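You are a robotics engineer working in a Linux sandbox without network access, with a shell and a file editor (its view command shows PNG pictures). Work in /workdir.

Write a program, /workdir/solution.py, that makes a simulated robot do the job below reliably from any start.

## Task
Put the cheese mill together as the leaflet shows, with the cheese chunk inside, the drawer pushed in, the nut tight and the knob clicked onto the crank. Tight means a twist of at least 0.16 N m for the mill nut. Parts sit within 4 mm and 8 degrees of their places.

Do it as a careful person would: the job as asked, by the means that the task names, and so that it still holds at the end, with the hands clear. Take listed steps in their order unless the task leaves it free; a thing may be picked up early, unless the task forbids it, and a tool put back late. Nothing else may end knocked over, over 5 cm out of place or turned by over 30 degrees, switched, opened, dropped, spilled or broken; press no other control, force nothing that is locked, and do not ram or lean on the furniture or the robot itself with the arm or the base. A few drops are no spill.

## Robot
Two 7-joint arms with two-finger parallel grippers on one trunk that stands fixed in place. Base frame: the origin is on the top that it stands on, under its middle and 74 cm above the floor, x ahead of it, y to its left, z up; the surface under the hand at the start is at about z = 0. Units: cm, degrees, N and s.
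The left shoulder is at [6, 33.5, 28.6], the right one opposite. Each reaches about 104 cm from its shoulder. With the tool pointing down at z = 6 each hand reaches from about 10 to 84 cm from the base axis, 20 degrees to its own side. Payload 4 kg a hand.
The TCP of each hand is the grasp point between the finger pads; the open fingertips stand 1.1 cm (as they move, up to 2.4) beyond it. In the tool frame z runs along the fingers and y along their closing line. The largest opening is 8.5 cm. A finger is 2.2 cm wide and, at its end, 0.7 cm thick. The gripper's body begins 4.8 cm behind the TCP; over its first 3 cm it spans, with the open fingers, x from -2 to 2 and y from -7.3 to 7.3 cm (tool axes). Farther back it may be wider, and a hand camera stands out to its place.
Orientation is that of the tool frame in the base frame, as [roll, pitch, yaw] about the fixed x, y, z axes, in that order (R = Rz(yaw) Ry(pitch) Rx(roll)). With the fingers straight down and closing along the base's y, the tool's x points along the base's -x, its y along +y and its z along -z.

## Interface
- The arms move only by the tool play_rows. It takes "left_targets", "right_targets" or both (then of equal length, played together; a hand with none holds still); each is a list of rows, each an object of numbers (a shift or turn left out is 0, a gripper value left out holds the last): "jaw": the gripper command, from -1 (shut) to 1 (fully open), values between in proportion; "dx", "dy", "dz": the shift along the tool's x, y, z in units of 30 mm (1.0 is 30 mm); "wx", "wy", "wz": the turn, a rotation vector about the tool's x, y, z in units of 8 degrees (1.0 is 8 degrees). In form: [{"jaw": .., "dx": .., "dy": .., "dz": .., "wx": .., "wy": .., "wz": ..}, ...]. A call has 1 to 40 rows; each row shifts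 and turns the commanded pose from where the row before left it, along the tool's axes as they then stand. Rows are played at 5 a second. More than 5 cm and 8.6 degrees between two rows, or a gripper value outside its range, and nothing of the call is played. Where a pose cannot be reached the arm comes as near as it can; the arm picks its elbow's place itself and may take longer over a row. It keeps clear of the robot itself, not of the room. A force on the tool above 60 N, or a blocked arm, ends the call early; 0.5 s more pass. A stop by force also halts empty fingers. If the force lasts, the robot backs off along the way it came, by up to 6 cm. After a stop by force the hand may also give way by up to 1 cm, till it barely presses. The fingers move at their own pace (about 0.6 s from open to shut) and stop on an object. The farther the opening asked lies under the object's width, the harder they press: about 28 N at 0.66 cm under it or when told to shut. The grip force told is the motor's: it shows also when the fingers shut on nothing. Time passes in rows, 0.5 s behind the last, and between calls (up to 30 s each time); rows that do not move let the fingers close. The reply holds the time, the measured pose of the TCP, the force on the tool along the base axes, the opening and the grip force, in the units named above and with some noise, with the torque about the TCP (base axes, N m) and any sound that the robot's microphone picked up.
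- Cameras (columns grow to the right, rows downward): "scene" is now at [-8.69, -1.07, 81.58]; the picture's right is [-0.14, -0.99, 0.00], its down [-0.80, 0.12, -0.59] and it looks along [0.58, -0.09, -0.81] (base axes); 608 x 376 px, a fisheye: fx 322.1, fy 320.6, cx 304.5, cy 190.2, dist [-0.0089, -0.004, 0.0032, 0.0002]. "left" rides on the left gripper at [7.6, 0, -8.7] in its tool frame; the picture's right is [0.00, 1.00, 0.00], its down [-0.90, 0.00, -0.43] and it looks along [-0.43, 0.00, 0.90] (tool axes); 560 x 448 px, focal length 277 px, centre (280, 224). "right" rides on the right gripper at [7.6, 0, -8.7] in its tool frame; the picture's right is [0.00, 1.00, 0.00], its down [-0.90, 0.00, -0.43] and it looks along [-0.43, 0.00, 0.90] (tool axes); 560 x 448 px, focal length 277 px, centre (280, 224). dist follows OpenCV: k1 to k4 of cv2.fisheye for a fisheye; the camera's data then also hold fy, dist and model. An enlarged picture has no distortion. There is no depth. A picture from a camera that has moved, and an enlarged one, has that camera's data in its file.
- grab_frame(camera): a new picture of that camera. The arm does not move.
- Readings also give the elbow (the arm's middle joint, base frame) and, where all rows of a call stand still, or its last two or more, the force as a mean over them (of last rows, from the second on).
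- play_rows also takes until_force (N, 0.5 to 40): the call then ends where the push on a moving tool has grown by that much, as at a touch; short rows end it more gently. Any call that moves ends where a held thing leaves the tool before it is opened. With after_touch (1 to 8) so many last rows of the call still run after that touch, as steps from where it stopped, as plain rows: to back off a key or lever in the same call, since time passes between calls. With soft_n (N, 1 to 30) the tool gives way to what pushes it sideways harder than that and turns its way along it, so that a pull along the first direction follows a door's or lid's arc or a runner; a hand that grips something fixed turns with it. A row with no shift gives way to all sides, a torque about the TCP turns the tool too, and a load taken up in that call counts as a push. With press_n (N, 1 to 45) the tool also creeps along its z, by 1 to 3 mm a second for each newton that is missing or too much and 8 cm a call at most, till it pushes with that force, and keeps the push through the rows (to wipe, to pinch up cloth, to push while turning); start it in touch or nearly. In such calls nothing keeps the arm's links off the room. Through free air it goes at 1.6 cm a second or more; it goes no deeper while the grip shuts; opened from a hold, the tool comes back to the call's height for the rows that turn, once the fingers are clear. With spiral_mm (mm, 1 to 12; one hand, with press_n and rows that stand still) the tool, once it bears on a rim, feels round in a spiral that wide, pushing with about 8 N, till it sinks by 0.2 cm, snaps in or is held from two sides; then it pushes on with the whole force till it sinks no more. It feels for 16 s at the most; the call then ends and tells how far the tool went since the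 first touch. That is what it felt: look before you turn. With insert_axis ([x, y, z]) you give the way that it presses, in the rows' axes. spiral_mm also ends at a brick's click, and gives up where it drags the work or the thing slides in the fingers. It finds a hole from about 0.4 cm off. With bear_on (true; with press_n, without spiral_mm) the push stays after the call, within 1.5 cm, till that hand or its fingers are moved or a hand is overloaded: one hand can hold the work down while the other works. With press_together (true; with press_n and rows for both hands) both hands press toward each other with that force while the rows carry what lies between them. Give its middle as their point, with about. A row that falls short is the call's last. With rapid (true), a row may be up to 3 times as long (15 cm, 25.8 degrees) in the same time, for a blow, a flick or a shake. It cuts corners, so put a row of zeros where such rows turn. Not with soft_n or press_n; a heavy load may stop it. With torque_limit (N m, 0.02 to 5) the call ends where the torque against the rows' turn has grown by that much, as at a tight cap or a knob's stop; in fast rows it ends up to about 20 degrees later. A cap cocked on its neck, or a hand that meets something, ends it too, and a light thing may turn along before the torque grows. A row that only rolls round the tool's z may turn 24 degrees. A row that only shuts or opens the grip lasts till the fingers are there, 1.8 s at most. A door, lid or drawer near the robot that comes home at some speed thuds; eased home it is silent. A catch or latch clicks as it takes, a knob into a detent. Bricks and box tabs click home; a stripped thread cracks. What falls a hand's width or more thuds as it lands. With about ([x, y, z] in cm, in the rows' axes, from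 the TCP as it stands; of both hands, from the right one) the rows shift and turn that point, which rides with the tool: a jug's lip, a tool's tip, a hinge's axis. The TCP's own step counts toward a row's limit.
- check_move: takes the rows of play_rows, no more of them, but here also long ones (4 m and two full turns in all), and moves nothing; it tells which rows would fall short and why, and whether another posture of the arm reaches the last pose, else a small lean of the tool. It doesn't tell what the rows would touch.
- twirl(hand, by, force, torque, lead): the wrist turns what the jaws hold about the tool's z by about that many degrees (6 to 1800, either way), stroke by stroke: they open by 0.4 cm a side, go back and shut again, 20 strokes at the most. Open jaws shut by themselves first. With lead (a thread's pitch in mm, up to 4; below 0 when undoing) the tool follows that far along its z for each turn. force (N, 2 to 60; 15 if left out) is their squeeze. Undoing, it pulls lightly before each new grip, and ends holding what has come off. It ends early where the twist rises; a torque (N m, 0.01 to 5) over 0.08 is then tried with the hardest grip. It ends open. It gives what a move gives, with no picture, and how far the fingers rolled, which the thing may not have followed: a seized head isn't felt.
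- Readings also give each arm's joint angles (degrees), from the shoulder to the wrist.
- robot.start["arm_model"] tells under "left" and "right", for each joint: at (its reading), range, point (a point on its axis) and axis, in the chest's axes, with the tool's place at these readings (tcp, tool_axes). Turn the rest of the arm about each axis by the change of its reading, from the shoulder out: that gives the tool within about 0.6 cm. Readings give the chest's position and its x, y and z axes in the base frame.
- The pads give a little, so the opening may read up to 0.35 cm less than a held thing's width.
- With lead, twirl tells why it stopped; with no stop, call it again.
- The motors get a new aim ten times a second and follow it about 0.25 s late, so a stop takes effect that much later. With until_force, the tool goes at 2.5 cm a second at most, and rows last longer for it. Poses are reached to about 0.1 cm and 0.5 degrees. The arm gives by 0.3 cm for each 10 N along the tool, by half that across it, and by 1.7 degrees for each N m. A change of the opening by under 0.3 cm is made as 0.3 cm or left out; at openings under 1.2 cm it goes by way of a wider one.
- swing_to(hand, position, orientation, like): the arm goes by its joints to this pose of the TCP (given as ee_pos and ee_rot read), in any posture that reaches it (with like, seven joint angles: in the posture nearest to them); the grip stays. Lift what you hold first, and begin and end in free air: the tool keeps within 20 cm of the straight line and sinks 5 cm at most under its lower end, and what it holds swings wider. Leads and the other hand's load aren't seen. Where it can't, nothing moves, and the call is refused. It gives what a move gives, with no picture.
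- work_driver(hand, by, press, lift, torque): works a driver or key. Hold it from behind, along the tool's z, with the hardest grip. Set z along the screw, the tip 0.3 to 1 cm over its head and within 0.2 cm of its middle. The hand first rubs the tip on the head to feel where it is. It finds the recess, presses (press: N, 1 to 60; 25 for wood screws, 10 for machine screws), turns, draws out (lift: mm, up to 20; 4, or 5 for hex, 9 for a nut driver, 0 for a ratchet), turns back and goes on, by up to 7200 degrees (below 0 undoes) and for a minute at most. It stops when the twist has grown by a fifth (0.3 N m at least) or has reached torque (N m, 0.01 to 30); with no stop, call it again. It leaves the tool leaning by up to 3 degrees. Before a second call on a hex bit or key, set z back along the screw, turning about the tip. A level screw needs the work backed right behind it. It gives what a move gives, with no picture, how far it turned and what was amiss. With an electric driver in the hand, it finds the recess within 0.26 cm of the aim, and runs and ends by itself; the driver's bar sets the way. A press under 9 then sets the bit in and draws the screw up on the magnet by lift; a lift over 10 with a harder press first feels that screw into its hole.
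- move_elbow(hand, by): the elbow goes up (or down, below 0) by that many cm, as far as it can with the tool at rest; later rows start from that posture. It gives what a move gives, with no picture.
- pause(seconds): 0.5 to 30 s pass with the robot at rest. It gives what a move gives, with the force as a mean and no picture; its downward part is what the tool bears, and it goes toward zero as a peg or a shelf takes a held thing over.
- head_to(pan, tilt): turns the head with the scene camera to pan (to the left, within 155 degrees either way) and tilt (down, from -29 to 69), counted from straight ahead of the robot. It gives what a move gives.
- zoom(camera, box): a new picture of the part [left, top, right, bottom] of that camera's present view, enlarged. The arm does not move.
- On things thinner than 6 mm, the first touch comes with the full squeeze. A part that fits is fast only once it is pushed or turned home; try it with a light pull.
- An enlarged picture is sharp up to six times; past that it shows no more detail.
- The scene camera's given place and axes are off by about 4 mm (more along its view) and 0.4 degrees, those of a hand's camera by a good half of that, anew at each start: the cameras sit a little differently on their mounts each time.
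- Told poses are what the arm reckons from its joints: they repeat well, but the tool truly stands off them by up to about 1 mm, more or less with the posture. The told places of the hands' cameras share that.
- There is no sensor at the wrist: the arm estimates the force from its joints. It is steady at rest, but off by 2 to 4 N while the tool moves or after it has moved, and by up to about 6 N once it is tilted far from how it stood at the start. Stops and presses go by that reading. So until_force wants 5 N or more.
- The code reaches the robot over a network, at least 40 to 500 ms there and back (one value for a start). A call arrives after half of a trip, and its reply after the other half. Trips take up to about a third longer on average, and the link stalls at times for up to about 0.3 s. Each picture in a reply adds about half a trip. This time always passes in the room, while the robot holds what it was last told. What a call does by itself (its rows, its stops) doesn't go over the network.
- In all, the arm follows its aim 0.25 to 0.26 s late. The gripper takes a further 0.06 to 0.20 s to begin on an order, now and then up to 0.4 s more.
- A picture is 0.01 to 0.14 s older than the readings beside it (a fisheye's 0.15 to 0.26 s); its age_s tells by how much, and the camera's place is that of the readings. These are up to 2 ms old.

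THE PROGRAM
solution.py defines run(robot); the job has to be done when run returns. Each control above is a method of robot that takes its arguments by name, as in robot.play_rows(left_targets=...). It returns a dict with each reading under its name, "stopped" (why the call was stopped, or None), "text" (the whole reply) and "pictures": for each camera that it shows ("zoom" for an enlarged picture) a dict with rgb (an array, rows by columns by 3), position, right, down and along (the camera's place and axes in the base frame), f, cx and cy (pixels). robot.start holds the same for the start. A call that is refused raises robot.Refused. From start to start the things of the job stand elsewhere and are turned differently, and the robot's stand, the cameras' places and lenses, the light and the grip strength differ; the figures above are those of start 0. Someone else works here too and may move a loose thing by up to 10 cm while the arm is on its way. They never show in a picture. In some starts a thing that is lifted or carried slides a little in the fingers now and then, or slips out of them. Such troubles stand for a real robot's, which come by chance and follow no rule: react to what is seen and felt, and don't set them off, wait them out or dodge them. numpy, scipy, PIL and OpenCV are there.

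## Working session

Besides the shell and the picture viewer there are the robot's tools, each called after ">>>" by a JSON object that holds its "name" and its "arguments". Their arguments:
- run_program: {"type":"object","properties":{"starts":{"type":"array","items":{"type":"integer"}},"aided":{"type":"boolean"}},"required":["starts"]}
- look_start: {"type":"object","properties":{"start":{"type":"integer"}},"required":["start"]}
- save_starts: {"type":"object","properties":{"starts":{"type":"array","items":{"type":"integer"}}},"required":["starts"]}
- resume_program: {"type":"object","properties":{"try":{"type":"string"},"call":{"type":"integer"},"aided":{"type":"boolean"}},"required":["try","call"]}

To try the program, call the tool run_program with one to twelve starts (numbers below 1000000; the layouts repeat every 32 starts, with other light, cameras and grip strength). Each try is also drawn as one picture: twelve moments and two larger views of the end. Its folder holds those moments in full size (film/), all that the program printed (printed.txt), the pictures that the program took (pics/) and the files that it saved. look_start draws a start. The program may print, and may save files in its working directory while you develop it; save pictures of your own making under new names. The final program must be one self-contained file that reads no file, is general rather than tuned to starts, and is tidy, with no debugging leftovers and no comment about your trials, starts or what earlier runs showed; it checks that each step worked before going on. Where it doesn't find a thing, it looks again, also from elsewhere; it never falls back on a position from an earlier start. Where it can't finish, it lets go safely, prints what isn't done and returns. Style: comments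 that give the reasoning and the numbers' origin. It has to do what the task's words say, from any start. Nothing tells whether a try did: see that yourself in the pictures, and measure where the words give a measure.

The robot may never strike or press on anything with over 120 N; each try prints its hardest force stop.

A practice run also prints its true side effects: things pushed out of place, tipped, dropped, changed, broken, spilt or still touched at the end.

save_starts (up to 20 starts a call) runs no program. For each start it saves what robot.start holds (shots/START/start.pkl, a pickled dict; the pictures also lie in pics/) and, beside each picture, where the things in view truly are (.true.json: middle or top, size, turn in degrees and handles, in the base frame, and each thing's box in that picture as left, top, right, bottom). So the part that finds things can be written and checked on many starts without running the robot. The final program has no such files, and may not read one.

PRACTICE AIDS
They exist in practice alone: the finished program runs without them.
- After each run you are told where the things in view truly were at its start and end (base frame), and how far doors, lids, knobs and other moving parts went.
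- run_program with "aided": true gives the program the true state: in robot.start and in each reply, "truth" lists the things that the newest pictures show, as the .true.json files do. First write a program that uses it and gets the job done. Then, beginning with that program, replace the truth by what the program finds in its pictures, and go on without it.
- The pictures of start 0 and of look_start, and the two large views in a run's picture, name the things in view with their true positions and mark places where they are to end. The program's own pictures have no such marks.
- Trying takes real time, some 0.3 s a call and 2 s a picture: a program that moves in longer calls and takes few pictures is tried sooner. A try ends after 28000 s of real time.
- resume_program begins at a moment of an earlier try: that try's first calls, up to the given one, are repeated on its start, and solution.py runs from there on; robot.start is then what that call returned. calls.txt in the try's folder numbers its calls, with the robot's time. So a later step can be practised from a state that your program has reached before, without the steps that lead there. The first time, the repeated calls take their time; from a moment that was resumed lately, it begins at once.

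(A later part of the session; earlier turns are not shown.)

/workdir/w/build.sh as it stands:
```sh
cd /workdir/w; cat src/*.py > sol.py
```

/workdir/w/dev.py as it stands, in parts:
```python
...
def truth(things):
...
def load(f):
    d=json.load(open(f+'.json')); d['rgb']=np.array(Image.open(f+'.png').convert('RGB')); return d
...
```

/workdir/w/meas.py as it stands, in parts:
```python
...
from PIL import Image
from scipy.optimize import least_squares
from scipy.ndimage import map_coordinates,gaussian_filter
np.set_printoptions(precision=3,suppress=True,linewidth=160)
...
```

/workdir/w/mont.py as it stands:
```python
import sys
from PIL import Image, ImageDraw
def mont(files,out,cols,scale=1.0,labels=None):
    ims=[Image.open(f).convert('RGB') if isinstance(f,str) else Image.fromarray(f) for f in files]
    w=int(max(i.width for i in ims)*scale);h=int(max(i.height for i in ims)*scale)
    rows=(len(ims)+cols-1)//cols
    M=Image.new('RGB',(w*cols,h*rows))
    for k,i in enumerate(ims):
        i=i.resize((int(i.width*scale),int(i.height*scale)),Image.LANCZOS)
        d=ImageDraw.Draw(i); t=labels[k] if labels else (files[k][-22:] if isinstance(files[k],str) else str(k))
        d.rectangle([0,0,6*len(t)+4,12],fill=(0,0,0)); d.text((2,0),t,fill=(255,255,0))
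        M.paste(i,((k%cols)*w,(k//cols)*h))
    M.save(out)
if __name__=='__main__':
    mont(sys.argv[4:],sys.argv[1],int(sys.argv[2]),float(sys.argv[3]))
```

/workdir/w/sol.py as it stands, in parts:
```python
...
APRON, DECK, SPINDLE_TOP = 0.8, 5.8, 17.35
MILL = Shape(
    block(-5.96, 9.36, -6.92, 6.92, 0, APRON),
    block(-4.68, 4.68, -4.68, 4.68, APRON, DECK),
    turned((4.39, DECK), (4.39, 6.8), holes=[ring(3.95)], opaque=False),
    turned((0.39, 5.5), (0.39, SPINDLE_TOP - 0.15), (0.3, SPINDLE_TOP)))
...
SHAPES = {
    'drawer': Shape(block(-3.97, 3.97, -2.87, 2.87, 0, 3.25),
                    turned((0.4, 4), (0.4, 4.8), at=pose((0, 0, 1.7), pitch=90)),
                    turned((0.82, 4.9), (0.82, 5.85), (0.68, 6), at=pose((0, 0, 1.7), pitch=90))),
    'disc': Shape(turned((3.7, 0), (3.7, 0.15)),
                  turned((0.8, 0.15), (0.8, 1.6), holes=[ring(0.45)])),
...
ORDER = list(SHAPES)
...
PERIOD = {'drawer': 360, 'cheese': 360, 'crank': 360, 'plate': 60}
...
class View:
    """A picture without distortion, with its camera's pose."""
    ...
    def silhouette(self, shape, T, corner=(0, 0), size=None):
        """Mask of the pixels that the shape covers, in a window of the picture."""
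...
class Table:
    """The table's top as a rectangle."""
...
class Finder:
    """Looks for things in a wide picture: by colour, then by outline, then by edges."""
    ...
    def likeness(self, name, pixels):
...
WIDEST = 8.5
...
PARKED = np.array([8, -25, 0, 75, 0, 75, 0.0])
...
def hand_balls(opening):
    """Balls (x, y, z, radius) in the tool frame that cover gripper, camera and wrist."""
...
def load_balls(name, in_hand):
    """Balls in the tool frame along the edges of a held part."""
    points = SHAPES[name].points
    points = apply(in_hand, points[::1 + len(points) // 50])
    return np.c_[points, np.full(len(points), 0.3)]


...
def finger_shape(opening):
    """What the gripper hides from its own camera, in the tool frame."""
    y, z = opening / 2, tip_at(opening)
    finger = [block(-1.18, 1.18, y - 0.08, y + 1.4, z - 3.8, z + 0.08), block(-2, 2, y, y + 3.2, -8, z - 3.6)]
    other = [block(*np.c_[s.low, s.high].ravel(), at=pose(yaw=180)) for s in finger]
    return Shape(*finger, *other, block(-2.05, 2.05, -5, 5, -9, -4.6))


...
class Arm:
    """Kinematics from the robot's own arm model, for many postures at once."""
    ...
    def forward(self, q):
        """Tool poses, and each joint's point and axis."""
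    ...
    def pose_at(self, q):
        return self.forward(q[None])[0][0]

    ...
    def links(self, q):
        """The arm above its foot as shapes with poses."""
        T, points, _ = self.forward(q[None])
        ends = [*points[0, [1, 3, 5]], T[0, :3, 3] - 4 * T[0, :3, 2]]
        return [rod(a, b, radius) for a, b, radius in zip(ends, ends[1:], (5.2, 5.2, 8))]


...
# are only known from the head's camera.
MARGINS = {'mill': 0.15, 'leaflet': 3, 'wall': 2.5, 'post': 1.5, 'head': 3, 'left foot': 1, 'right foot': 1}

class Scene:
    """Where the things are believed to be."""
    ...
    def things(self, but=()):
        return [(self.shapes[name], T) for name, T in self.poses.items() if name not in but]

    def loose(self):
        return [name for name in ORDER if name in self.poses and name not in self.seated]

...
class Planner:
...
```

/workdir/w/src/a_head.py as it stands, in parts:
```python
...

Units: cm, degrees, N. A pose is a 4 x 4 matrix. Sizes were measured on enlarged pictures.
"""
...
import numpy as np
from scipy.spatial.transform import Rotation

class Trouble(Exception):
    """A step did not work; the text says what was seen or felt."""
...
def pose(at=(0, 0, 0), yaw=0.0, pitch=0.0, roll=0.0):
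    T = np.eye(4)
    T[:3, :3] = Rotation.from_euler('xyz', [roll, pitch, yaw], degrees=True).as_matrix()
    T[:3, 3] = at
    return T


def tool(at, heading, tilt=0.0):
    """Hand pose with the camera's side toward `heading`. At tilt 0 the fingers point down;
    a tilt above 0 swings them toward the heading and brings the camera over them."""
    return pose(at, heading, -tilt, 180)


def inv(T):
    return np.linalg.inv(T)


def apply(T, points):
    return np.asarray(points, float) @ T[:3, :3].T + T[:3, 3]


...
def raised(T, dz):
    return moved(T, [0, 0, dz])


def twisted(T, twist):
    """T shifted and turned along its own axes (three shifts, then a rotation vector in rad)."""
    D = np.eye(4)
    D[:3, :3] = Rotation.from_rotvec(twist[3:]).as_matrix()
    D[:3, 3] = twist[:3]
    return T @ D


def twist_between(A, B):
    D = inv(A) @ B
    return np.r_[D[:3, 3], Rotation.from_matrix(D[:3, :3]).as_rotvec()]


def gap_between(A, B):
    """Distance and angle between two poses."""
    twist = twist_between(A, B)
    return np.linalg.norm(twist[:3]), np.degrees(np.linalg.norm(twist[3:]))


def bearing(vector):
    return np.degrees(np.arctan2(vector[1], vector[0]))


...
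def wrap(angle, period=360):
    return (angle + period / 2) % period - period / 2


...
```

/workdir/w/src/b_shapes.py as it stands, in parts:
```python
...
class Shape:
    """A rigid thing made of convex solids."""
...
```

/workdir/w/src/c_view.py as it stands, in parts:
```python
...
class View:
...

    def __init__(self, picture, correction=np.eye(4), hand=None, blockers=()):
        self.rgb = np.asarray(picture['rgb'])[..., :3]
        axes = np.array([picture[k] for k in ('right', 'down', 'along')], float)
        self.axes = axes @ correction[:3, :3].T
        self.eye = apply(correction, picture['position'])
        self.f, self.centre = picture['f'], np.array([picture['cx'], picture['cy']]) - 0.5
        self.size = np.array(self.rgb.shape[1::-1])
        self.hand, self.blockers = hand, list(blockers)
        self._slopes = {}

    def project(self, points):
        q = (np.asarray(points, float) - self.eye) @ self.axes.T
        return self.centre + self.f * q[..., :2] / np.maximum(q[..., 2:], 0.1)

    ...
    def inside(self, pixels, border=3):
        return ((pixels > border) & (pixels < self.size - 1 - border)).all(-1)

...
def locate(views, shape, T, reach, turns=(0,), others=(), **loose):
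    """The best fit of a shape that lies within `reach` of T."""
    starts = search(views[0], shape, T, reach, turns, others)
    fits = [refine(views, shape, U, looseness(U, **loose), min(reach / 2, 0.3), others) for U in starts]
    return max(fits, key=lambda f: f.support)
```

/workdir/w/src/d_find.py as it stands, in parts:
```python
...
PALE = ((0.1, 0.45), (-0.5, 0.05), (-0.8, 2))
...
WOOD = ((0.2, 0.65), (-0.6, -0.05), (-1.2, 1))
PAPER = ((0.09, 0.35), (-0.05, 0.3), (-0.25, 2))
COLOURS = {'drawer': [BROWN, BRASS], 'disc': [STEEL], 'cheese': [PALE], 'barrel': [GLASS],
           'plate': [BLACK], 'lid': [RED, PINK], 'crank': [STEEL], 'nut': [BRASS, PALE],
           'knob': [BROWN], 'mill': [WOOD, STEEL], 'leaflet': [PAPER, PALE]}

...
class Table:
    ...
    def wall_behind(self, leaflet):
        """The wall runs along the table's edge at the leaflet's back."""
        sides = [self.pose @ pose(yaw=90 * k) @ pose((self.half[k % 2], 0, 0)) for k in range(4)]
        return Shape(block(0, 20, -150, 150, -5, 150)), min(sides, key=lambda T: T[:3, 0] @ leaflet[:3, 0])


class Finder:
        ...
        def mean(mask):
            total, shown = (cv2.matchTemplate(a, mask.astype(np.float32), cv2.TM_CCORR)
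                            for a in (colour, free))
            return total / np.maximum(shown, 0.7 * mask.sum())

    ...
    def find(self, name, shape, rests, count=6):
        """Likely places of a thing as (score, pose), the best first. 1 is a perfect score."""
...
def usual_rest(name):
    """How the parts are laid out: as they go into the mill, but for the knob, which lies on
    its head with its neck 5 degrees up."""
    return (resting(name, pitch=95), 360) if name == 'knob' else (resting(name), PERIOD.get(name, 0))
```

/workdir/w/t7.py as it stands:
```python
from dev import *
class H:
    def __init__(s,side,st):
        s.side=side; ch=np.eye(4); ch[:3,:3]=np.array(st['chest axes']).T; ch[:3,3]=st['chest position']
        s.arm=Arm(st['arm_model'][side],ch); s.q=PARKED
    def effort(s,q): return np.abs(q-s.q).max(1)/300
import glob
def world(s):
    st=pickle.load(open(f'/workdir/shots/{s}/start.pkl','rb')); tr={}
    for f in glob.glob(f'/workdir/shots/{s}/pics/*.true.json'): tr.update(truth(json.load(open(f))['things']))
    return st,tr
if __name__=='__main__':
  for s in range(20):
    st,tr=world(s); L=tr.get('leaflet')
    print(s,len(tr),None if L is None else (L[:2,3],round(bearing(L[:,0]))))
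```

>>> {"name": "run_program", "arguments": {"starts": [10,11,12,13,14,15,16,17,18,19], "aided": true}}

```text
start 10: the program ran to its end; ended at 21 s after 10 calls; force stops 0; side effects: none; picture: runs/008_start10/film.png
truly, at the start (base frame, cm): mill drawer middle [62.7, 13.4, 1.7], turned 42.0 degrees; grating disc middle [100.6, -6.5, 0.8], turned 87.0 degrees; cheese chunk middle [74.0, -12.3, 1.7], turned -47.0 degrees; mill barrel middle [75.7, 2.5, 3.5], turned 165.0 degrees; press plate middle [43.4, 6.7, 3.3], turned 129.0 degrees; mill lid middle [31.1, -7.5, 1.3], turned -82.0 degrees; mill crank middle [43.6, -10.9, 0.9], turned 6.0 degrees; crank knob middle [31.2, 13.8, 1.3], turned -135.0 degrees; mill nut middle [48.1, -2.8, 0.7], turned 126.0 degrees; leaflet middle [60.7, -30.8, 13.3], turned -177.0 degrees
truly, at the end (base frame, cm): mill drawer middle [62.7, 13.4, 1.7], turned 42.0 degrees; grating disc middle [100.6, -6.5, 0.8], turned 87.0 degrees; cheese chunk middle [74.0, -12.3, 1.7], turned -47.0 degrees; mill barrel middle [75.7, 2.5, 3.5], turned 165.0 degrees; press plate middle [43.4, 6.7, 3.3], turned 129.0 degrees; mill lid middle [31.1, -7.5, 1.3], turned -82.0 degrees; mill crank middle [43.6, -10.9, 0.9], turned 6.0 degrees; crank knob middle [31.2, 13.8, 1.3], turned -135.0 degrees; mill nut middle [48.1, -2.8, 0.7], turned 126.0 degrees

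start 11: the program ran to its end; ended at 21 s after 10 calls; force stops 0; side effects: none; picture: runs/008_start11/film.png
truly, at the start (base frame, cm): mill drawer middle [74.9, -10.5, 1.7], turned 115.0 degrees; grating disc middle [83.5, 17.3, 0.8], turned 102.0 degrees; cheese chunk middle [54.3, -14.6, 1.7], turned 31.0 degrees; mill barrel middle [89.3, 1.3, 3.5], turned -15.0 degrees; press plate middle [44.4, 1.9, 3.3], turned 38.0 degrees; mill lid middle [47.8, 15.0, 1.3], turned -111.0 degrees; mill crank middle [35.1, 14.2, 0.9], turned -81.0 degrees; crank knob middle [41.2, -7.7, 1.3], turned -152.0 degrees; mill nut middle [65.6, 11.7, 0.7], turned -117.0 degrees; leaflet middle [59.6, -30.4, 13.3], turned 179.0 degrees
truly, at the end (base frame, cm): mill drawer middle [74.9, -10.5, 1.7], turned 115.0 degrees; grating disc middle [83.5, 17.3, 0.8], turned 102.0 degrees; cheese chunk middle [54.3, -14.6, 1.7], turned 31.0 degrees; mill barrel middle [89.3, 1.3, 3.5], turned -15.0 degrees; press plate middle [44.4, 1.9, 3.3], turned 38.0 degrees; mill lid middle [47.8, 15.0, 1.3], turned -111.0 degrees; mill crank middle [35.1, 14.2, 0.9], turned -81.0 degrees; crank knob middle [41.2, -7.7, 1.3], turned -152.0 degrees; mill nut middle [65.6, 11.7, 0.7], turned -117.0 degrees

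start 12: the program ran to its end; ended at 20 s after 10 calls; force stops 0; side effects: none; picture: runs/008_start12/film.png
truly, at the start (base frame, cm): mill drawer middle [18.5, 33.8, 1.7], turned -53.0 degrees; grating disc middle [23.9, 9.5, 0.8], turned -68.0 degrees; cheese chunk middle [47.5, 20.1, 1.7], turned 55.0 degrees; mill barrel middle [30.4, 24.7, 3.5], turned 104.0 degrees; press plate middle [44.6, -10.2, 3.3], turned 68.0 degrees; mill lid middle [42.9, -21.1, 1.3], turned 88.0 degrees; mill crank middle [27.2, -18.6, 0.9], turned 13.0 degrees; crank knob middle [26.4, -26.4, 1.3], turned 19.0 degrees; mill nut middle [13.1, -8.6, 0.7], turned 115.0 degrees; leaflet middle [60.8, -8.4, 13.3], turned -91.0 degrees
truly, at the end (base frame, cm): mill drawer middle [18.5, 33.8, 1.7], turned -53.0 degrees; grating disc middle [23.9, 9.5, 0.8], turned -68.0 degrees; cheese chunk middle [47.5, 20.1, 1.7], turned 55.0 degrees; mill barrel middle [30.4, 24.7, 3.5], turned 104.0 degrees; press plate middle [44.6, -10.2, 3.3], turned 68.0 degrees; mill lid middle [42.9, -21.1, 1.3], turned 88.0 degrees; mill crank middle [27.2, -18.6, 0.9], turned 13.0 degrees; crank knob middle [26.4, -26.4, 1.3], turned 19.0 degrees; mill nut middle [13.1, -8.6, 0.7], turned 115.0 degrees

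start 13: the program ran to its end; ended at 20 s after 10 calls; force stops 0; side effects: none; picture: runs/008_start13/film.png
truly, at the start (base frame, cm): mill drawer middle [35.3, 21.2, 1.7], turned -50.0 degrees; grating disc middle [24.1, 3.5, 0.8], turned -134.0 degrees; cheese chunk middle [8.9, 15.0, 1.7], turned 62.0 degrees; mill barrel middle [38.0, 9.5, 3.5], turned -86.0 degrees; press plate middle [24.9, -22.4, 3.3], turned -18.0 degrees; mill lid middle [33.2, -33.5, 1.3], turned -9.0 degrees; mill crank middle [14.0, -19.1, 0.9], turned -177.0 degrees; mill nut middle [49.1, -46.6, 0.7], turned 53.0 degrees; leaflet middle [59.0, -10.3, 13.3], turned -90.0 degrees
truly, at the end (base frame, cm): mill drawer middle [35.3, 21.2, 1.7], turned -50.0 degrees; grating disc middle [24.1, 3.5, 0.8], turned -134.0 degrees; cheese chunk middle [8.9, 15.0, 1.7], turned 62.0 degrees; mill barrel middle [38.0, 9.5, 3.5], turned -86.0 degrees; press plate middle [24.9, -22.4, 3.3], turned -18.0 degrees; mill lid middle [33.2, -33.5, 1.3], turned -9.0 degrees; mill crank middle [14.0, -19.1, 0.9], turned -177.0 degrees; mill nut middle [49.1, -46.6, 0.7], turned 53.0 degrees

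start 14: the program ran to its end; ended at 22 s after 10 calls; force stops 0; side effects: none; picture: runs/008_start14/film.png
truly, at the start (base frame, cm): mill drawer middle [21.1, 34.4, 1.7], turned -157.0 degrees; grating disc middle [45.1, 35.0, 0.8], turned -29.0 degrees; cheese chunk middle [11.9, 3.7, 1.7], turned -178.0 degrees; mill barrel middle [26.0, 19.6, 3.5], turned -70.0 degrees; press plate middle [32.7, -32.8, 3.3], turned 8.0 degrees; mill lid middle [11.6, -6.7, 1.3], turned -37.0 degrees; mill crank middle [18.6, -27.1, 0.9], turned 172.0 degrees; crank knob middle [32.1, -25.7, 1.3], turned 71.0 degrees; mill nut middle [2.3, -11.6, 0.7], turned -59.0 degrees; leaflet middle [53.4, 4.7, 13.3], turned -89.0 degrees
truly, at the end (base frame, cm): mill drawer middle [21.1, 34.4, 1.7], turned -157.0 degrees; grating disc middle [45.1, 35.0, 0.8], turned -29.0 degrees; cheese chunk middle [11.9, 3.7, 1.7], turned -178.0 degrees; mill barrel middle [26.0, 19.6, 3.5], turned -70.0 degrees; press plate middle [32.7, -32.8, 3.3], turned 8.0 degrees; mill lid middle [11.6, -6.7, 1.3], turned -37.0 degrees; mill crank middle [18.6, -27.1, 0.9], turned 172.0 degrees; crank knob middle [32.1, -25.7, 1.3], turned 71.0 degrees; mill nut middle [2.3, -11.6, 0.7], turned -59.0 degrees

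start 15: the program ran to its end; ended at 19 s after 10 calls; force stops 0; side effects: none; picture: runs/008_start15/film.png
truly, at the start (base frame, cm): mill drawer middle [38.2, -9.1, 1.7], turned 168.0 degrees; grating disc middle [17.5, 15.4, 0.8], turned 170.0 degrees; cheese chunk middle [8.9, 2.3, 1.7], turned 41.0 degrees; mill barrel middle [36.5, 17.2, 3.5], turned 2.0 degrees; press plate middle [31.6, -21.5, 3.3], turned 90.0 degrees; mill lid middle [32.4, -34.1, 1.3], turned 94.0 degrees; mill crank middle [10.2, -22.4, 0.9], turned -96.0 degrees; crank knob middle [17.0, -3.3, 1.3], turned 77.0 degrees; mill nut middle [22.8, -28.9, 0.7], turned 129.0 degrees; leaflet middle [53.8, -10.1, 13.3], turned -89.0 degrees
truly, at the end (base frame, cm): mill drawer middle [38.2, -9.1, 1.7], turned 168.0 degrees; grating disc middle [17.5, 15.4, 0.8], turned 170.0 degrees; cheese chunk middle [8.9, 2.3, 1.7], turned 41.0 degrees; mill barrel middle [36.5, 17.2, 3.5], turned 2.0 degrees; press plate middle [31.6, -21.5, 3.3], turned 90.0 degrees; mill lid middle [32.4, -34.1, 1.3], turned 94.0 degrees; mill crank middle [10.2, -22.4, 0.9], turned -96.0 degrees; crank knob middle [17.0, -3.3, 1.3], turned 77.0 degrees; mill nut middle [22.8, -28.9, 0.7], turned 129.0 degrees

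start 16: the program ran to its end; ended at 18 s after 10 calls; force stops 0; side effects: none; picture: runs/008_start16/film.png
truly, at the start (base frame, cm): mill drawer middle [70.3, 14.9, 1.7], turned 5.0 degrees; grating disc middle [75.9, -7.2, 0.8], turned -96.0 degrees; cheese chunk middle [73.1, -15.8, 1.7], turned 164.0 degrees; mill barrel middle [80.4, 4.5, 3.5], turned -6.0 degrees; press plate middle [42.4, 3.5, 3.3], turned 30.0 degrees; mill lid middle [57.1, 17.4, 1.3], turned 94.0 degrees; mill crank middle [55.9, -13.4, 0.9], turned 148.0 degrees; crank knob middle [44.2, -8.3, 1.3], turned 146.0 degrees; mill nut middle [26.5, 15.3, 0.7], turned -132.0 degrees
truly, at the end (base frame, cm): mill drawer middle [70.3, 14.9, 1.7], turned 5.0 degrees; grating disc middle [75.9, -7.2, 0.8], turned -96.0 degrees; cheese chunk middle [73.1, -15.8, 1.7], turned 164.0 degrees; mill barrel middle [80.4, 4.5, 3.5], turned -6.0 degrees; press plate middle [42.4, 3.5, 3.3], turned 30.0 degrees; mill lid middle [57.1, 17.4, 1.3], turned 94.0 degrees; mill crank middle [55.9, -13.4, 0.9], turned 148.0 degrees; crank knob middle [44.2, -8.3, 1.3], turned 146.0 degrees; mill nut middle [26.5, 15.3, 0.7], turned -132.0 degrees

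start 17: the program ran to its end; ended at 21 s after 10 calls; force stops 0; side effects: none; picture: runs/008_start17/film.png
truly, at the start (base frame, cm): mill drawer middle [42.5, -4.7, 1.7], turned -169.0 degrees; grating disc middle [13.8, 15.1, 0.8], turned 16.0 degrees; cheese chunk middle [21.3, 24.4, 1.7], turned 177.0 degrees; mill barrel middle [41.9, 32.2, 3.5], turned 171.0 degrees; press plate middle [12.5, -21.6, 3.3], turned -116.0 degrees; mill lid middle [29.0, -21.1, 1.3], turned 148.0 degrees; mill crank middle [10.8, -0.7, 0.9], turned -61.0 degrees; crank knob middle [32.2, -11.1, 1.3], turned 149.0 degrees; mill nut middle [26.3, -35.5, 0.7], turned -102.0 degrees; leaflet middle [60.8, -6.9, 13.3], turned -90.0 degrees
truly, at the end (base frame, cm): mill drawer middle [42.5, -4.7, 1.7], turned -169.0 degrees; grating disc middle [13.8, 15.1, 0.8], turned 16.0 degrees; cheese chunk middle [21.3, 24.4, 1.7], turned 177.0 degrees; mill barrel middle [41.9, 32.2, 3.5], turned 171.0 degrees; press plate middle [12.5, -21.6, 3.3], turned -116.0 degrees; mill lid middle [29.0, -21.1, 1.3], turned 148.0 degrees; mill crank middle [10.8, -0.7, 0.9], turned -61.0 degrees; crank knob middle [32.2, -11.1, 1.3], turned 149.0 degrees; mill nut middle [26.3, -35.5, 0.7], turned -102.0 degrees

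start 18: the program ran to its end; ended at 24 s after 10 calls; force stops 0; side effects: none; picture: runs/008_start18/film.png
truly, at the start (base frame, cm): mill drawer middle [73.2, 12.0, 1.7], turned -118.0 degrees; grating disc middle [96.1, 3.2, 0.8], turned -15.0 degrees; cheese chunk middle [71.2, -0.3, 1.7], turned 10.0 degrees; mill barrel middle [81.8, -5.1, 3.5], turned -90.0 degrees; press plate middle [60.7, 13.9, 3.3], turned 13.0 degrees; mill lid middle [36.9, 18.8, 1.3], turned -111.0 degrees; mill crank middle [40.8, 7.9, 0.9], turned 147.0 degrees; crank knob middle [37.1, -1.8, 1.3], turned 176.0 degrees; mill nut middle [25.9, -15.9, 0.7], turned -57.0 degrees; leaflet middle [54.7, -26.5, 13.3], turned -176.0 degrees
truly, at the end (base frame, cm): mill drawer middle [73.2, 12.0, 1.7], turned -118.0 degrees; grating disc middle [96.1, 3.2, 0.8], turned -15.0 degrees; cheese chunk middle [71.2, -0.3, 1.7], turned 10.0 degrees; mill barrel middle [81.8, -5.1, 3.5], turned -90.0 degrees; press plate middle [60.7, 13.9, 3.3], turned 13.0 degrees; mill lid middle [36.9, 18.8, 1.3], turned -111.0 degrees; mill crank middle [40.8, 7.9, 0.9], turned 147.0 degrees; crank knob middle [37.1, -1.8, 1.3], turned 176.0 degrees; mill nut middle [25.9, -15.9, 0.7], turned -57.0 degrees

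start 19: the program ran to its end; ended at 23 s after 10 calls; force stops 0; side effects: none; picture: runs/008_start19/film.png
truly, at the start (base frame, cm): mill drawer middle [64.6, 6.1, 1.7], turned 21.0 degrees; grating disc middle [76.3, -10.9, 0.8], turned 95.0 degrees; cheese chunk middle [91.8, 4.5, 1.7], turned -163.0 degrees; mill barrel middle [34.4, -8.6, 3.5], turned 41.0 degrees; press plate middle [27.9, 23.0, 3.3], turned -40.0 degrees; mill lid middle [18.8, 0.8, 1.3], turned 60.0 degrees; mill crank middle [38.1, 7.6, 0.9], turned 113.0 degrees; crank knob middle [39.4, 16.0, 1.3], turned 88.0 degrees; mill nut middle [51.3, -15.5, 0.7], turned -117.0 degrees; leaflet middle [44.0, -31.1, 13.3], turned 179.0 degrees
truly, at the end (base frame, cm): mill drawer middle [64.6, 6.1, 1.7], turned 21.0 degrees; grating disc middle [76.3, -10.9, 0.8], turned 95.0 degrees; cheese chunk middle [91.8, 4.5, 1.7], turned -163.0 degrees; mill barrel middle [34.4, -8.6, 3.5], turned 41.0 degrees; press plate middle [27.9, 23.0, 3.3], turned -40.0 degrees; mill lid middle [18.8, 0.8, 1.3], turned 60.0 degrees; mill crank middle [38.1, 7.6, 0.9], turned 113.0 degrees; crank knob middle [39.4, 16.0, 1.3], turned 88.0 degrees; mill nut middle [51.3, -15.5, 0.7], turned -117.0 degrees
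```

```bash
cd /workdir/w && cat > t8.py <<'EOF'
from dev import *
import glob
def head(s): return pickle.load(open(glob.glob(f'/workdir/runs/00[78]_start{s}/head.pkl')[0],'rb'))
if __name__=='__main__':
    d=head(13); e=head(6)
    V=[View(p) for p in e['pics'][1:]]; tab=Table(V); f=Finder(V[2],tab)
    like=(f.likeness('leaflet',50)*255).astype(np.uint8)
    mont([d['pics'][1]['rgb'],d['pics'][2]['rgb'],e['pics'][3]['rgb'],np.dstack([like]*3)],'m1.png',4,.7)
EOF
python3 t8.py
```

```text
(no output)
```

View /workdir/w/m1.png

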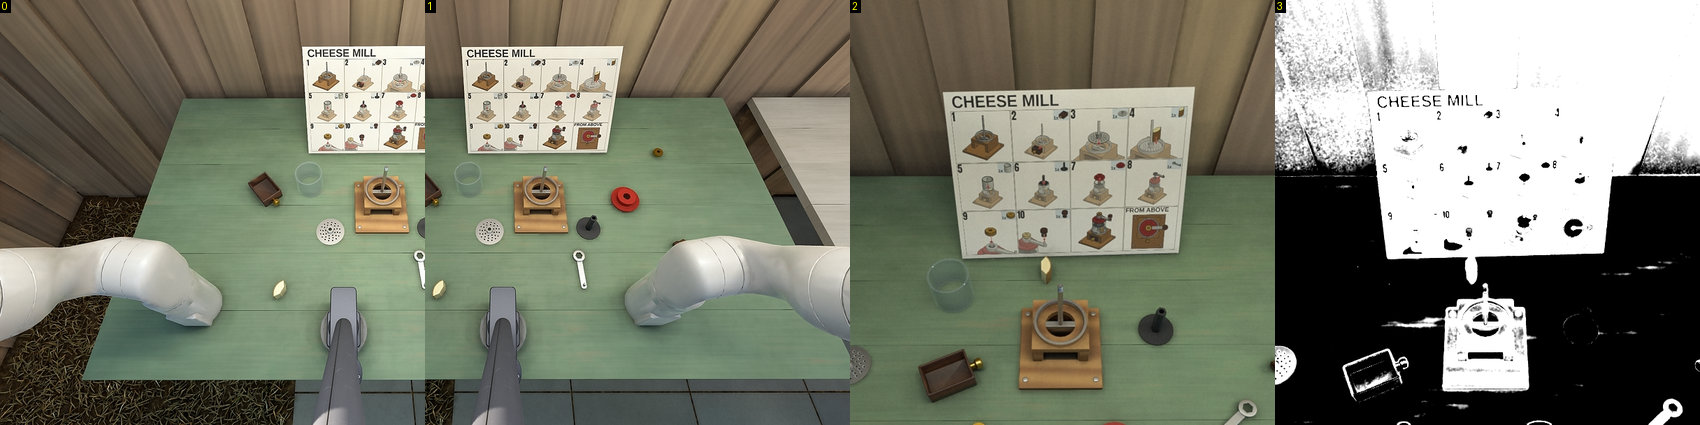

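```bash
cd /workdir/w && cat > t9.py <<'EOF'
from t8 import *
from t7 import world
for s in range(20):
    d=head(s); tr=truth(d['truth']); 
    if 'leaflet' not in tr: print(s,'no truth'); continue
    out=[]
    V=[View(p) for p in d['pics'][1:]]; tab=Table(V)
    v=V[1]; f=Finder(v,tab); m=v.silhouette(Shape(LEAFLET.solids[0]),tr['leaflet']); inner=cv2.erode(m,np.ones((15,15)))>0
    rim=(cv2.dilate(m,np.ones((41,41)))>0)&(cv2.dilate(m,np.ones((15,15)))==0)&(f.green==0)
    print(s,'paper',np.percentile(f.colours[inner],[30,50,80],axis=0).T.ravel(),'wall',np.percentile(f.colours[rim],[50,90],axis=0).T.ravel())
EOF
python3 t9.py
```

```text
0 no truth
1 no truth
2 no truth
3 no truth
4 no truth
5 no truth
6 no truth
7 no truth
8 no truth
9 no truth
10 no truth
11 no truth
12 no truth
13 no truth
14 no truth
15 no truth
16 no truth
17 no truth
18 no truth
19 no truth
```

```bash
cd /workdir/w && sed -i "s/tr=truth(d\['truth'\]); /tr=world(s)[1]/" t9.py && python3 t9.py
```

```text
0 paper [0.17 0.17 0.2  0.14 0.15 0.15 0.27 0.39 0.44] wall [ 0.29  0.3   0.03  0.04 -0.3  -0.13]
1 paper [0.17 0.17 0.21 0.15 0.16 0.16 0.28 0.43 0.46] wall [ 0.29  0.31 -0.    0.15 -0.24  0.36]
2 paper [0.15 0.15 0.18 0.14 0.15 0.16 0.24 0.36 0.4 ] wall [ 0.28  0.3   0.    0.03 -0.33 -0.21]
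3 paper [0.16 0.17 0.19 0.14 0.15 0.16 0.31 0.43 0.47] wall [ 0.29  0.35  0.    0.04 -0.38 -0.11]
4 paper [0.17 0.18 0.2  0.14 0.15 0.16 0.27 0.41 0.45] wall [ 0.29  0.31  0.01  0.05 -0.32 -0.15]
5 paper [0.17 0.18 0.21 0.13 0.14 0.15 0.31 0.44 0.48] wall [ 0.28  0.31  0.02  0.05 -0.39 -0.2 ]
6 paper [0.16 0.17 0.2  0.16 0.16 0.17 0.25 0.39 0.43] wall [ 0.28  0.3   0.    0.05 -0.29 -0.08]
7 paper [0.17 0.17 0.2  0.15 0.15 0.16 0.25 0.39 0.43] wall [ 0.29  0.31 -0.    0.04 -0.28 -0.12]
8 paper [0.17 0.17 0.2  0.15 0.16 0.17 0.31 0.47 0.51] wall [ 0.29  0.31  0.03  0.12 -0.43 -0.3 ]
9 paper [0.15 0.16 0.21 0.15 0.16 0.17 0.22 0.39 0.44] wall [ 0.28  0.32  0.03  0.13 -0.48 -0.22]
10 paper [0.12 0.13 0.18 0.16 0.17 0.18 0.31 0.45 0.48] wall [ 0.28  0.3   0.03  0.11 -0.4  -0.26]
11 paper [0.16 0.16 0.21 0.15 0.16 0.17 0.25 0.4  0.45] wall [ 0.29  0.32  0.02  0.11 -0.48 -0.18]
12 paper [0.15 0.16 0.19 0.13 0.14 0.14 0.26 0.4  0.43] wall [ 0.28  0.3  -0.    0.02 -0.28 -0.06]
13 paper [0.17 0.17 0.21 0.14 0.14 0.15 0.28 0.44 0.46] wall [ 0.28  0.3   0.    0.04 -0.3  -0.07]
14 paper [0.19 0.2  0.23 0.13 0.13 0.14 0.3  0.47 0.51] wall [ 0.29  0.31 -0.01  0.04 -0.35 -0.22]
15 paper [0.14 0.15 0.19 0.15 0.16 0.17 0.36 0.47 0.51] wall [ 0.29  0.32  0.01  0.04 -0.37 -0.17]
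16 no truth
17 paper [0.18 0.18 0.21 0.14 0.15 0.16 0.24 0.4  0.44] wall [ 0.29  0.31  0.03  0.07 -0.34 -0.13]
18 paper [0.14 0.14 0.19 0.16 0.17 0.17 0.27 0.43 0.47] wall [ 0.28  0.3   0.03  0.1  -0.45 -0.14]
19 paper [0.11 0.12 0.18 0.18 0.19 0.21 0.28 0.41 0.44] wall [ 0.28  0.31  0.01  0.12 -0.39 -0.22]
```

```bash
cd /workdir/w && python3 - <<'EOF'
p='src/d_find.py'; s=open(p).read()
s=s.replace("PAPER = ((0.09, 0.35), (-0.05, 0.3), (-0.25, 2))","PAPER = ((0.06, 0.27), (0.08, 0.27), (0.1, 2))")
s=s.replace("'leaflet': [PAPER, PALE]}","'leaflet': [PAPER]}")
open(p,'w').write(s)
EOF
cat > src/g_hand.py <<'EOF'
# ------------------------------------------------------------------------- working one hand

CAMERA = pose((7.6, 0, -8.7), pitch=-25.5) @ pose(yaw=90)   # right, down, along in the tool frame
TOUCH = 7           # N; the force reading is off by up to 4 N while the arm moves


class Hand:
    """One arm's controls, with its latest readings."""

    def __init__(self, robot, side, chest):
        self.robot, self.side = robot, side
        self.arm = Arm(robot.start['arm_model'][side], chest)
        self.mount = np.eye(4)      # the error of the camera's told place, in the tool frame
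        self.calibrated = False
        self.holds, self.in_hand = None, None
        self.read(robot.start)

    def read(self, reply):
        roll, pitch, yaw = reply[f'{self.side}_ee_rot']
        self.pose = pose(reply[f'{self.side}_ee_pos'], yaw, pitch, roll)
        self.q = np.array(reply[f'{self.side}_joint angles'], float)
        self.force = np.array(reply[f'{self.side}_contact_force'], float)
        self.opening = reply[f'{self.side}_opening']
        return reply

    def call(self, control, **arguments):
        return self.read(getattr(self.robot, control)(**arguments))

    def play(self, rows, **options):
        """Play any number of rows; gives the last reply."""
        for first in range(0, len(rows), 40):
            reply = self.call('play_rows', **{f'{self.side}_targets': rows[first:first + 40]}, **options)
            if reply['stopped']:
                break
        return reply

    def line(self, target, step=2.0, **options):
        """Go straight to a pose in rows of `step` cm and at most 5 degrees."""
        length, angle = gap_between(self.pose, target)
        count = int(np.ceil(max(length / step, angle / 5, 1)))
        turn = twist_between(self.pose, target)[3:] / count
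        shift = (target[:3, 3] - self.pose[:3, 3]) / count
        rows = []
        for k in range(count):
            axes = twisted(self.pose, np.r_[0, 0, 0, k * turn])[:3, :3]
            values = np.r_[shift @ axes / 3, np.degrees(turn) / 8]
            rows.append(dict(zip(('dx', 'dy', 'dz', 'wx', 'wy', 'wz'), map(float, values))))
        return self.play(rows, **options)

    def go(self, target, step=2.0, within=0.3):
        """Go to a pose through free air. A move ends about 1 mm off, so where that matters the
        rest is made up from the readings."""
        for _ in range(4):
            reply = self.line(target, step)
            length, angle = gap_between(self.pose, target)
            if reply['stopped'] or length > 1.5:
                raise Trouble(f'the {self.side} arm stopped {length:.1f} cm short: {reply["stopped"]}')
            if length < within and angle < 10 * within:
                break

    def jaw(self, opening):
        self.play([{'jaw': float(np.clip(2 * opening / WIDEST - 1, -1, 1))}])

    def swing(self, end):
        """Go by the joints to a posture. The robot wants the tool to stay within 20 cm of the
        straight line and to sink by 5 cm at most, so a longer arc is made in halves."""
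        start = self.q
        way = self.arm.forward(np.linspace(start, end, 15))[0][:, :3, 3]
        bulge = np.linalg.norm(way - np.linspace(way[0], way[-1], 15), axis=1).max()
        if bulge > 14 or way[:, 2].min() < min(way[0, 2], way[-1, 2]) - 3:
            self.swing((start + end) / 2)
            self.swing(end)
            return
        T = self.arm.pose_at(end)
        angles = Rotation.from_matrix(T[:3, :3]).as_euler('xyz', degrees=True)
        try:
            reply = self.call('swing_to', hand=self.side, position=T[:3, 3].tolist(),
                              orientation=angles.tolist(), like=end.tolist())
        except self.robot.Refused as refusal:
            raise Trouble(f'the {self.side} arm refused a swing: {refusal}') from None
        if reply['stopped'] or np.abs(self.q - end).max() > 12:
            raise Trouble(f'the {self.side} arm did not end its swing: {reply["stopped"]}')

    def effort(self, postures):
        """A cost for the way to each posture."""
        return np.abs(postures - self.q).max(1) / 300

    def balls(self):
        balls = hand_balls(self.opening)
        return np.vstack([balls, load_balls(self.holds, self.in_hand)]) if self.holds else balls

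    def look(self, point=None, radius=None):
        """A picture from the hand's camera: all of it, or enlarged around a point."""
        if point is None:
            picture = self.robot.grab_frame(camera=self.side)['pictures'][self.side]
        else:
            x, y, depth = apply(inv(self.pose @ CAMERA), point)
            box = window(np.array([280, 224]) + 277 * np.array([x, y]) / depth, 277 * radius / depth, (560, 448))
            picture = self.robot.zoom(camera=self.side, box=box)['pictures']['zoom']
        return View(picture, self.pose @ self.mount @ inv(self.pose), [(finger_shape(self.opening), self.pose)])


def window(centre, radius, size):
    """A zoom box of the picture's proportions that holds a circle; pictures are sharp up to 6 times."""
    size = np.array(size)
    half = size / size.min() * np.clip(radius, size.min() / 12, size.min() / 2)
    centre = np.clip(centre, half, size - half)
    return [int(round(v)) for v in (*(centre - half), *(centre + half))]


def mount_error(tools, fits):
    """The error of a hand camera's told place, and the mill's pose, from fits of the mill in
    pictures taken at several rolls of the hand: the error turns with the hand, the mill does not."""
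    first = fits[0].pose
    upright = pose((*first[:2, 3], 0), bearing(first[:, 0]))
    # The task gives the camera's error as about 2 mm and 0.2 degrees; the mill stands on z = 0.
    sigma = np.r_[[0.2] * 3, np.radians([0.2] * 3), 10, 10, 0.03, np.radians([0.15, 0.15, 20])]
    roots = [np.linalg.cholesky(fit.info + 1e-6 * np.eye(6)).T for fit in fits]

    def unpack(x):
        return twisted(CAMERA, x[:6]) @ inv(CAMERA), twisted(upright, x[6:])

    def misses(x):
        mount, mill = unpack(x)
        return np.concatenate([x / sigma] + [root @ twist_between(fit.pose, T @ inv(mount) @ inv(T) @ mill)
                                             for T, fit, root in zip(tools, fits, roots)])

    return unpack(least_squares(misses, np.zeros(12), x_scale=sigma).x)


EOF
python3 - <<'EOF'
p='/workdir/w/src/a_head.py'; s=open(p).read()
s=s.replace("from scipy.spatial.transform import Rotation","from scipy.optimize import least_squares\nfrom scipy.spatial.transform import Rotation")
open(p,'w').write(s)
p='/workdir/w/src/c_view.py'; s=open(p).read()
s=s.replace("correction=np.eye(4), hand=None, blockers=()):","correction=np.eye(4), blockers=()):").replace("self.hand, self.blockers = hand, list(blockers)","self.blockers = list(blockers)")
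open(p,'w').write(s)
EOF
cat > src/h_survey.py <<'EOF'
# ------------------------------------------------------------------- keeping track of things

# Parts of the head's fisheye picture (608 x 376) that, enlarged, cover the table before it.
HEAD_BOXES = ([70, 60, 370, 360], [240, 60, 540, 360], [190, 30, 420, 260])
SURE = 0.55         # a fit counts when this share of its outline lies on edges in the picture


def middle_of(name, T):
    return apply(T, SHAPES[name].middle)


def turns_of(name, both_ways):
    """The turns worth trying when a part is fitted again."""
    if name == 'knob' or name in PERIOD:
        return (0, -8, 8) + ((180, 172, 188) if both_ways and name != 'plate' else ())
    return (0,)


def claim(candidates, taken):
    """Give each name its best candidate, the surest first, so that no spot is given twice."""
    chosen = {}
    for _, name, T in sorted(candidates, key=lambda c: -c[0]):
        others = {**taken, **chosen}
        if name not in chosen and all(
                np.linalg.norm((middle_of(name, T) - middle_of(other, U))[:2]) > 2.5 for other, U in others.items()):
            chosen[name] = T
    return chosen


class Workplace:
    """The two hands and the head, with what they know of the table."""

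    def __init__(self, robot):
        self.robot, self.scene = robot, Scene()
        chest = np.eye(4)
        chest[:3] = np.c_[np.transpose(robot.start['chest axes']), robot.start['chest position']]
        self.hands = [Hand(robot, side, chest) for side in ('left', 'right')]
        for hand in self.hands:
            self.scene.poses[f'{hand.side} foot'] = pose((*hand.arm.points[0, :2], 0))
        self.planner = Planner(self.scene, self.hands)

    def travel(self, hand, q):
        """Bring a hand to a posture, with the other one folded away."""
        for other in self.hands:
            if other is not hand and q is not PARKED:
                self.travel(other, PARKED)
        if np.abs(hand.q - q).max() > 3:
            route = self.planner.route(hand, hand.q, q, hand.balls(), [hand.holds])
            if route is None:
                raise Trouble(f'there is no free way for the {hand.side} arm')
            for posture in route:
                hand.swing(posture)

    def head_views(self, pan, tilt):
        for hand in self.hands:
            self.travel(hand, PARKED)
        self.robot.head_to(pan=pan, tilt=tilt)
        return [self.head_zoom(box) for box in HEAD_BOXES]

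    def head_zoom(self, box):
        arms = [link for hand in self.hands for link in hand.arm.links(hand.q)]
        fixtures = [(self.scene.shapes[n], self.scene.poses[n]) for n in ('post', 'left foot', 'right foot')]
        return View(self.robot.zoom(camera='scene', box=box)['pictures']['zoom'], blockers=arms + fixtures)

    def find_furniture(self, views):
        """Find the table, the mill, the leaflet and the wall behind it."""
        scene = self.scene
        scene.table = Table(views)
        finders = [Finder(view, scene.table) for view in views]
        for name in ('mill', 'leaflet'):
            shape = scene.shapes[name]
            found = [f for finder in finders for f in finder.find(name, shape, [(pose(), 360)], 3)]
            if name == 'leaflet':
                # It is put up to be read from the mill's side.
                found = [f for f in found if apply(inv(f[1]), scene.poses['mill'][:3, 3])[0] > 0]
            if not found:
                raise Trouble(f'the {name} is not in view')
            T = max(found, key=lambda f: f[0])[1]
            view = max(views, key=lambda v: v.inside(v.project(apply(T, shape.points))).mean() + v.f / 1e4)
            # The mill looks much the same from its four sides.
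            turns, reach = ((0, 90, 180, 270), 1) if name == 'mill' else ((0,), 4)
            fits = [locate([view], shape, T @ pose(yaw=turn), reach, (0, -3, 3)) for turn in turns]
            scene.poses[name] = max(fits, key=lambda f: f.support).pose
        scene.shapes['wall'], scene.poses['wall'] = scene.table.wall_behind(scene.poses['leaflet'])

    def candidates(self, views, names):
        """(score, name, pose) for what looks like the named parts."""
        known = self.scene.things(but=('head', 'wall', *names))
        finders = [Finder(view, self.scene.table, known) for view in views]
        return [(score, name, T) for name in names for finder in finders
                for score, T in finder.find(name, SHAPES[name], [usual_rest(name)]) if score > 0.4]

    def spot(self, views, names):
        """Note where the named parts are, if the views show them."""
        for name in names:
            self.scene.poses.pop(name, None)
        taken = {name: self.scene.poses[name] for name in self.scene.loose()}
        self.scene.poses.update(claim(self.candidates(views, names), taken))

    def missing(self):
        return [name for name in ORDER if name not in self.scene.poses]

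    def survey(self):
        # The hands start low over the table; no thing on it is over 27 cm high.
        for hand in self.hands:
            hand.go(raised(hand.pose, max(40 - hand.pose[2, 3], 0)))
        views = self.head_views(0, 58)
        self.find_furniture(views)
        self.spot(views, ORDER)

    def calibrate(self, hand):
        """Measure the mill, and the error of the hand's camera, from three sides."""
        above = self.scene.poses['mill'][:3, 3] + [0, 0, SPINDLE_TOP + 7]
        paths = [np.array([tool(above, heading + roll) for roll in (-90, -45, 0, 45, 90, 45, 0)])
                 for heading in range(0, 360, 30)]
        choice = self.planner.reach(paths, WIDEST, [hand])
        if choice is None:
            raise Trouble(f'the {hand.side} hand cannot look at the mill')
        _, path, q = choice
        hand.jaw(WIDEST)
        self.travel(hand, q)
        hand.mount, tools, fits = np.eye(4), [], []
        for T in path[:5:2]:
            hand.go(T)
            mill, others = self.scene.poses['mill'], self.scene.things(but=('mill', 'head'))
            view = hand.look(apply(mill, (1, 0, 5)), 11)
            fit = locate([view], MILL, mill, 1.5, (0, -2, 2), others, height=0.3, tip=0.5)
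            if fit.support < SURE:
                raise Trouble('the mill is not where the head saw it')
            tools.append(hand.pose)
            fits.append(fit)
        hand.mount, self.scene.poses['mill'] = mount_error(tools, fits)
        hand.calibrated = True

    def inspect(self, hand, name, reach, both_ways=False):
        """Fit a part on the table in an enlarged picture."""
        shape, T = SHAPES[name], self.scene.poses[name]
        view = hand.look(middle_of(name, T), shape.radius + reach + 0.3)
        return locate([view], shape, T, reach, turns_of(name, both_ways), self.scene.things(but=(name, 'head')))


EOF
sh build.sh
cat > t6.py <<'EOF'
from t8 import *
from t7 import world
class Fake:
    def __init__(s,st,d): s.start=st; s.pics=iter(d['pics'][1:])
    def zoom(s,**k): return dict(pictures=dict(zoom=next(s.pics)))
out={}
for s in map(int,sys.argv[1:]):
    t0=time.time(); d=head(s); st,tr=world(s); tr.update(truth(d['truth']))
    W=Workplace(Fake(st,d))
    for h in W.hands: h.q=PARKED
    V=[W.head_zoom(0) for _ in range(3)]; W.find_furniture(V); t1=time.time(); W.spot(V,ORDER); P=W.scene.poses
    line=f"{s} mill {P['mill'][:2,3]} {bearing(P['mill'][:,0]):.0f} wall {P['wall'][:2,3]}"
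    if 'leaflet' in tr: line+=' leaflet %.1f/%.0f'%gap_between(P['leaflet'],tr['leaflet'])
    for n in ORDER:
        if n not in P: line+=f' {n}:MISSING'; continue
        if n not in tr: line+=f' {n}:NOTRUTH'; continue
        e=np.linalg.norm(middle_of(n,P[n])-middle_of(n,tr[n])); k=2 if n=='knob' else 0
        dy=wrap(bearing(P[n][:,k])-bearing(tr[n][:,k]),PERIOD.get(n,360)) if n in ('drawer','cheese','crank','knob') else 0
        if e>1.5 or abs(dy)>10: line+=f' {n}:{e:.1f}/{dy:.0f}'
    print(line,round(t1-t0,1),round(time.time()-t1,1),flush=True)
    pickle.dump((P,W.scene.table,tr),open(f'/tmp/scene{s}.pkl','wb'))
EOF
export OMP_NUM_THREADS=1; python3 t6.py 0 1 2 3 4 5 6 7 8 9 > /tmp/a.txt & python3 t6.py 10 11 12 13 14 15 16 17 18 19 > /tmp/b.txt; wait; cat /tmp/a.txt /tmp/b.txt
```

```text
0 mill [32.28  0.08] 180 wall [72.   -0.14] leaflet 0.5/1 3.2 9.6
1 mill [33.69  4.62] 179 wall [74.55  4.47] leaflet 2.9/1 cheese:0.4/-178 3.4 10.7
2 mill [32.17  0.4 ] -180 wall [71.87  0.39] leaflet 0.8/1 3.1 9.6
3 mill [ 33.   -10.23] -180 wall [ 72.72 -10.32] leaflet 0.4/0 3.3 10.2
4 mill [32.54 -9.71] -180 wall [72.46 -9.55] leaflet 0.3/1 3.4 9.2
5 mill [ 28.13 -15.35] 180 wall [ 67.93 -15.46] leaflet 0.7/0 3.5 10.0
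6 mill [33.47  0.05] -180 wall [74.41  0.15] leaflet 1.6/2 3.3 11.7
7 mill [32.76  0.24] -180 wall [73.13  0.69] leaflet 0.6/2 cheese:0.4/-178 4.3 13.7
8 mill [59.98 -2.64] 90 wall [ 59.8  -42.68] leaflet 0.5/1 cheese:0.4/-179 4.5 13.5
9 mill [60.6  -3.76] 90 wall [ 60.72 -44.33] leaflet 2.1/1 cheese:1.3/179 4.5 13.1
10 mill [59.29 -2.3 ] 90 wall [ 59.12 -41.89] leaflet 0.7/1 disc:1.6/0 3.6 10.3
11 mill [60.35 -3.29] 90 wall [ 60.03 -43.18] leaflet 1.4/0 3.6 10.7
12 mill [32.89 -5.59] 180 wall [72.93 -5.81] leaflet 0.7/0 3.2 9.5
13 mill [33.77 -9.81] -180 wall [74.32 -9.86] leaflet 2.3/1 knob:NOTRUTH 3.2 10.2
14 mill [27.81 -0.45] -180 wall [68.   -0.57] leaflet 0.8/0 cheese:0.5/-178 3.2 10.3
15 mill [28.14 -4.64] -180 wall [67.43 -4.61] leaflet 0.5/0 knob:0.4/-160 3.7 10.3
16 mill [59.19 -3.9 ] 90 wall [ 58.97 -43.84] drawer:1.6/1 barrel:1.9/0 3.6 12.5
17 mill [32.59 -0.  ] 180 wall [72.55  0.14] leaflet 0.8/0 4.2 13.4
18 mill [60.53 -3.12] 90 wall [ 60.68 -42.85] leaflet 0.7/1 cheese:0.3/-173 4.5 13.1
19 mill [49.43 -3.64] 90 wall [ 49.11 -43.57] leaflet 0.9/0 4.1 12.7
```

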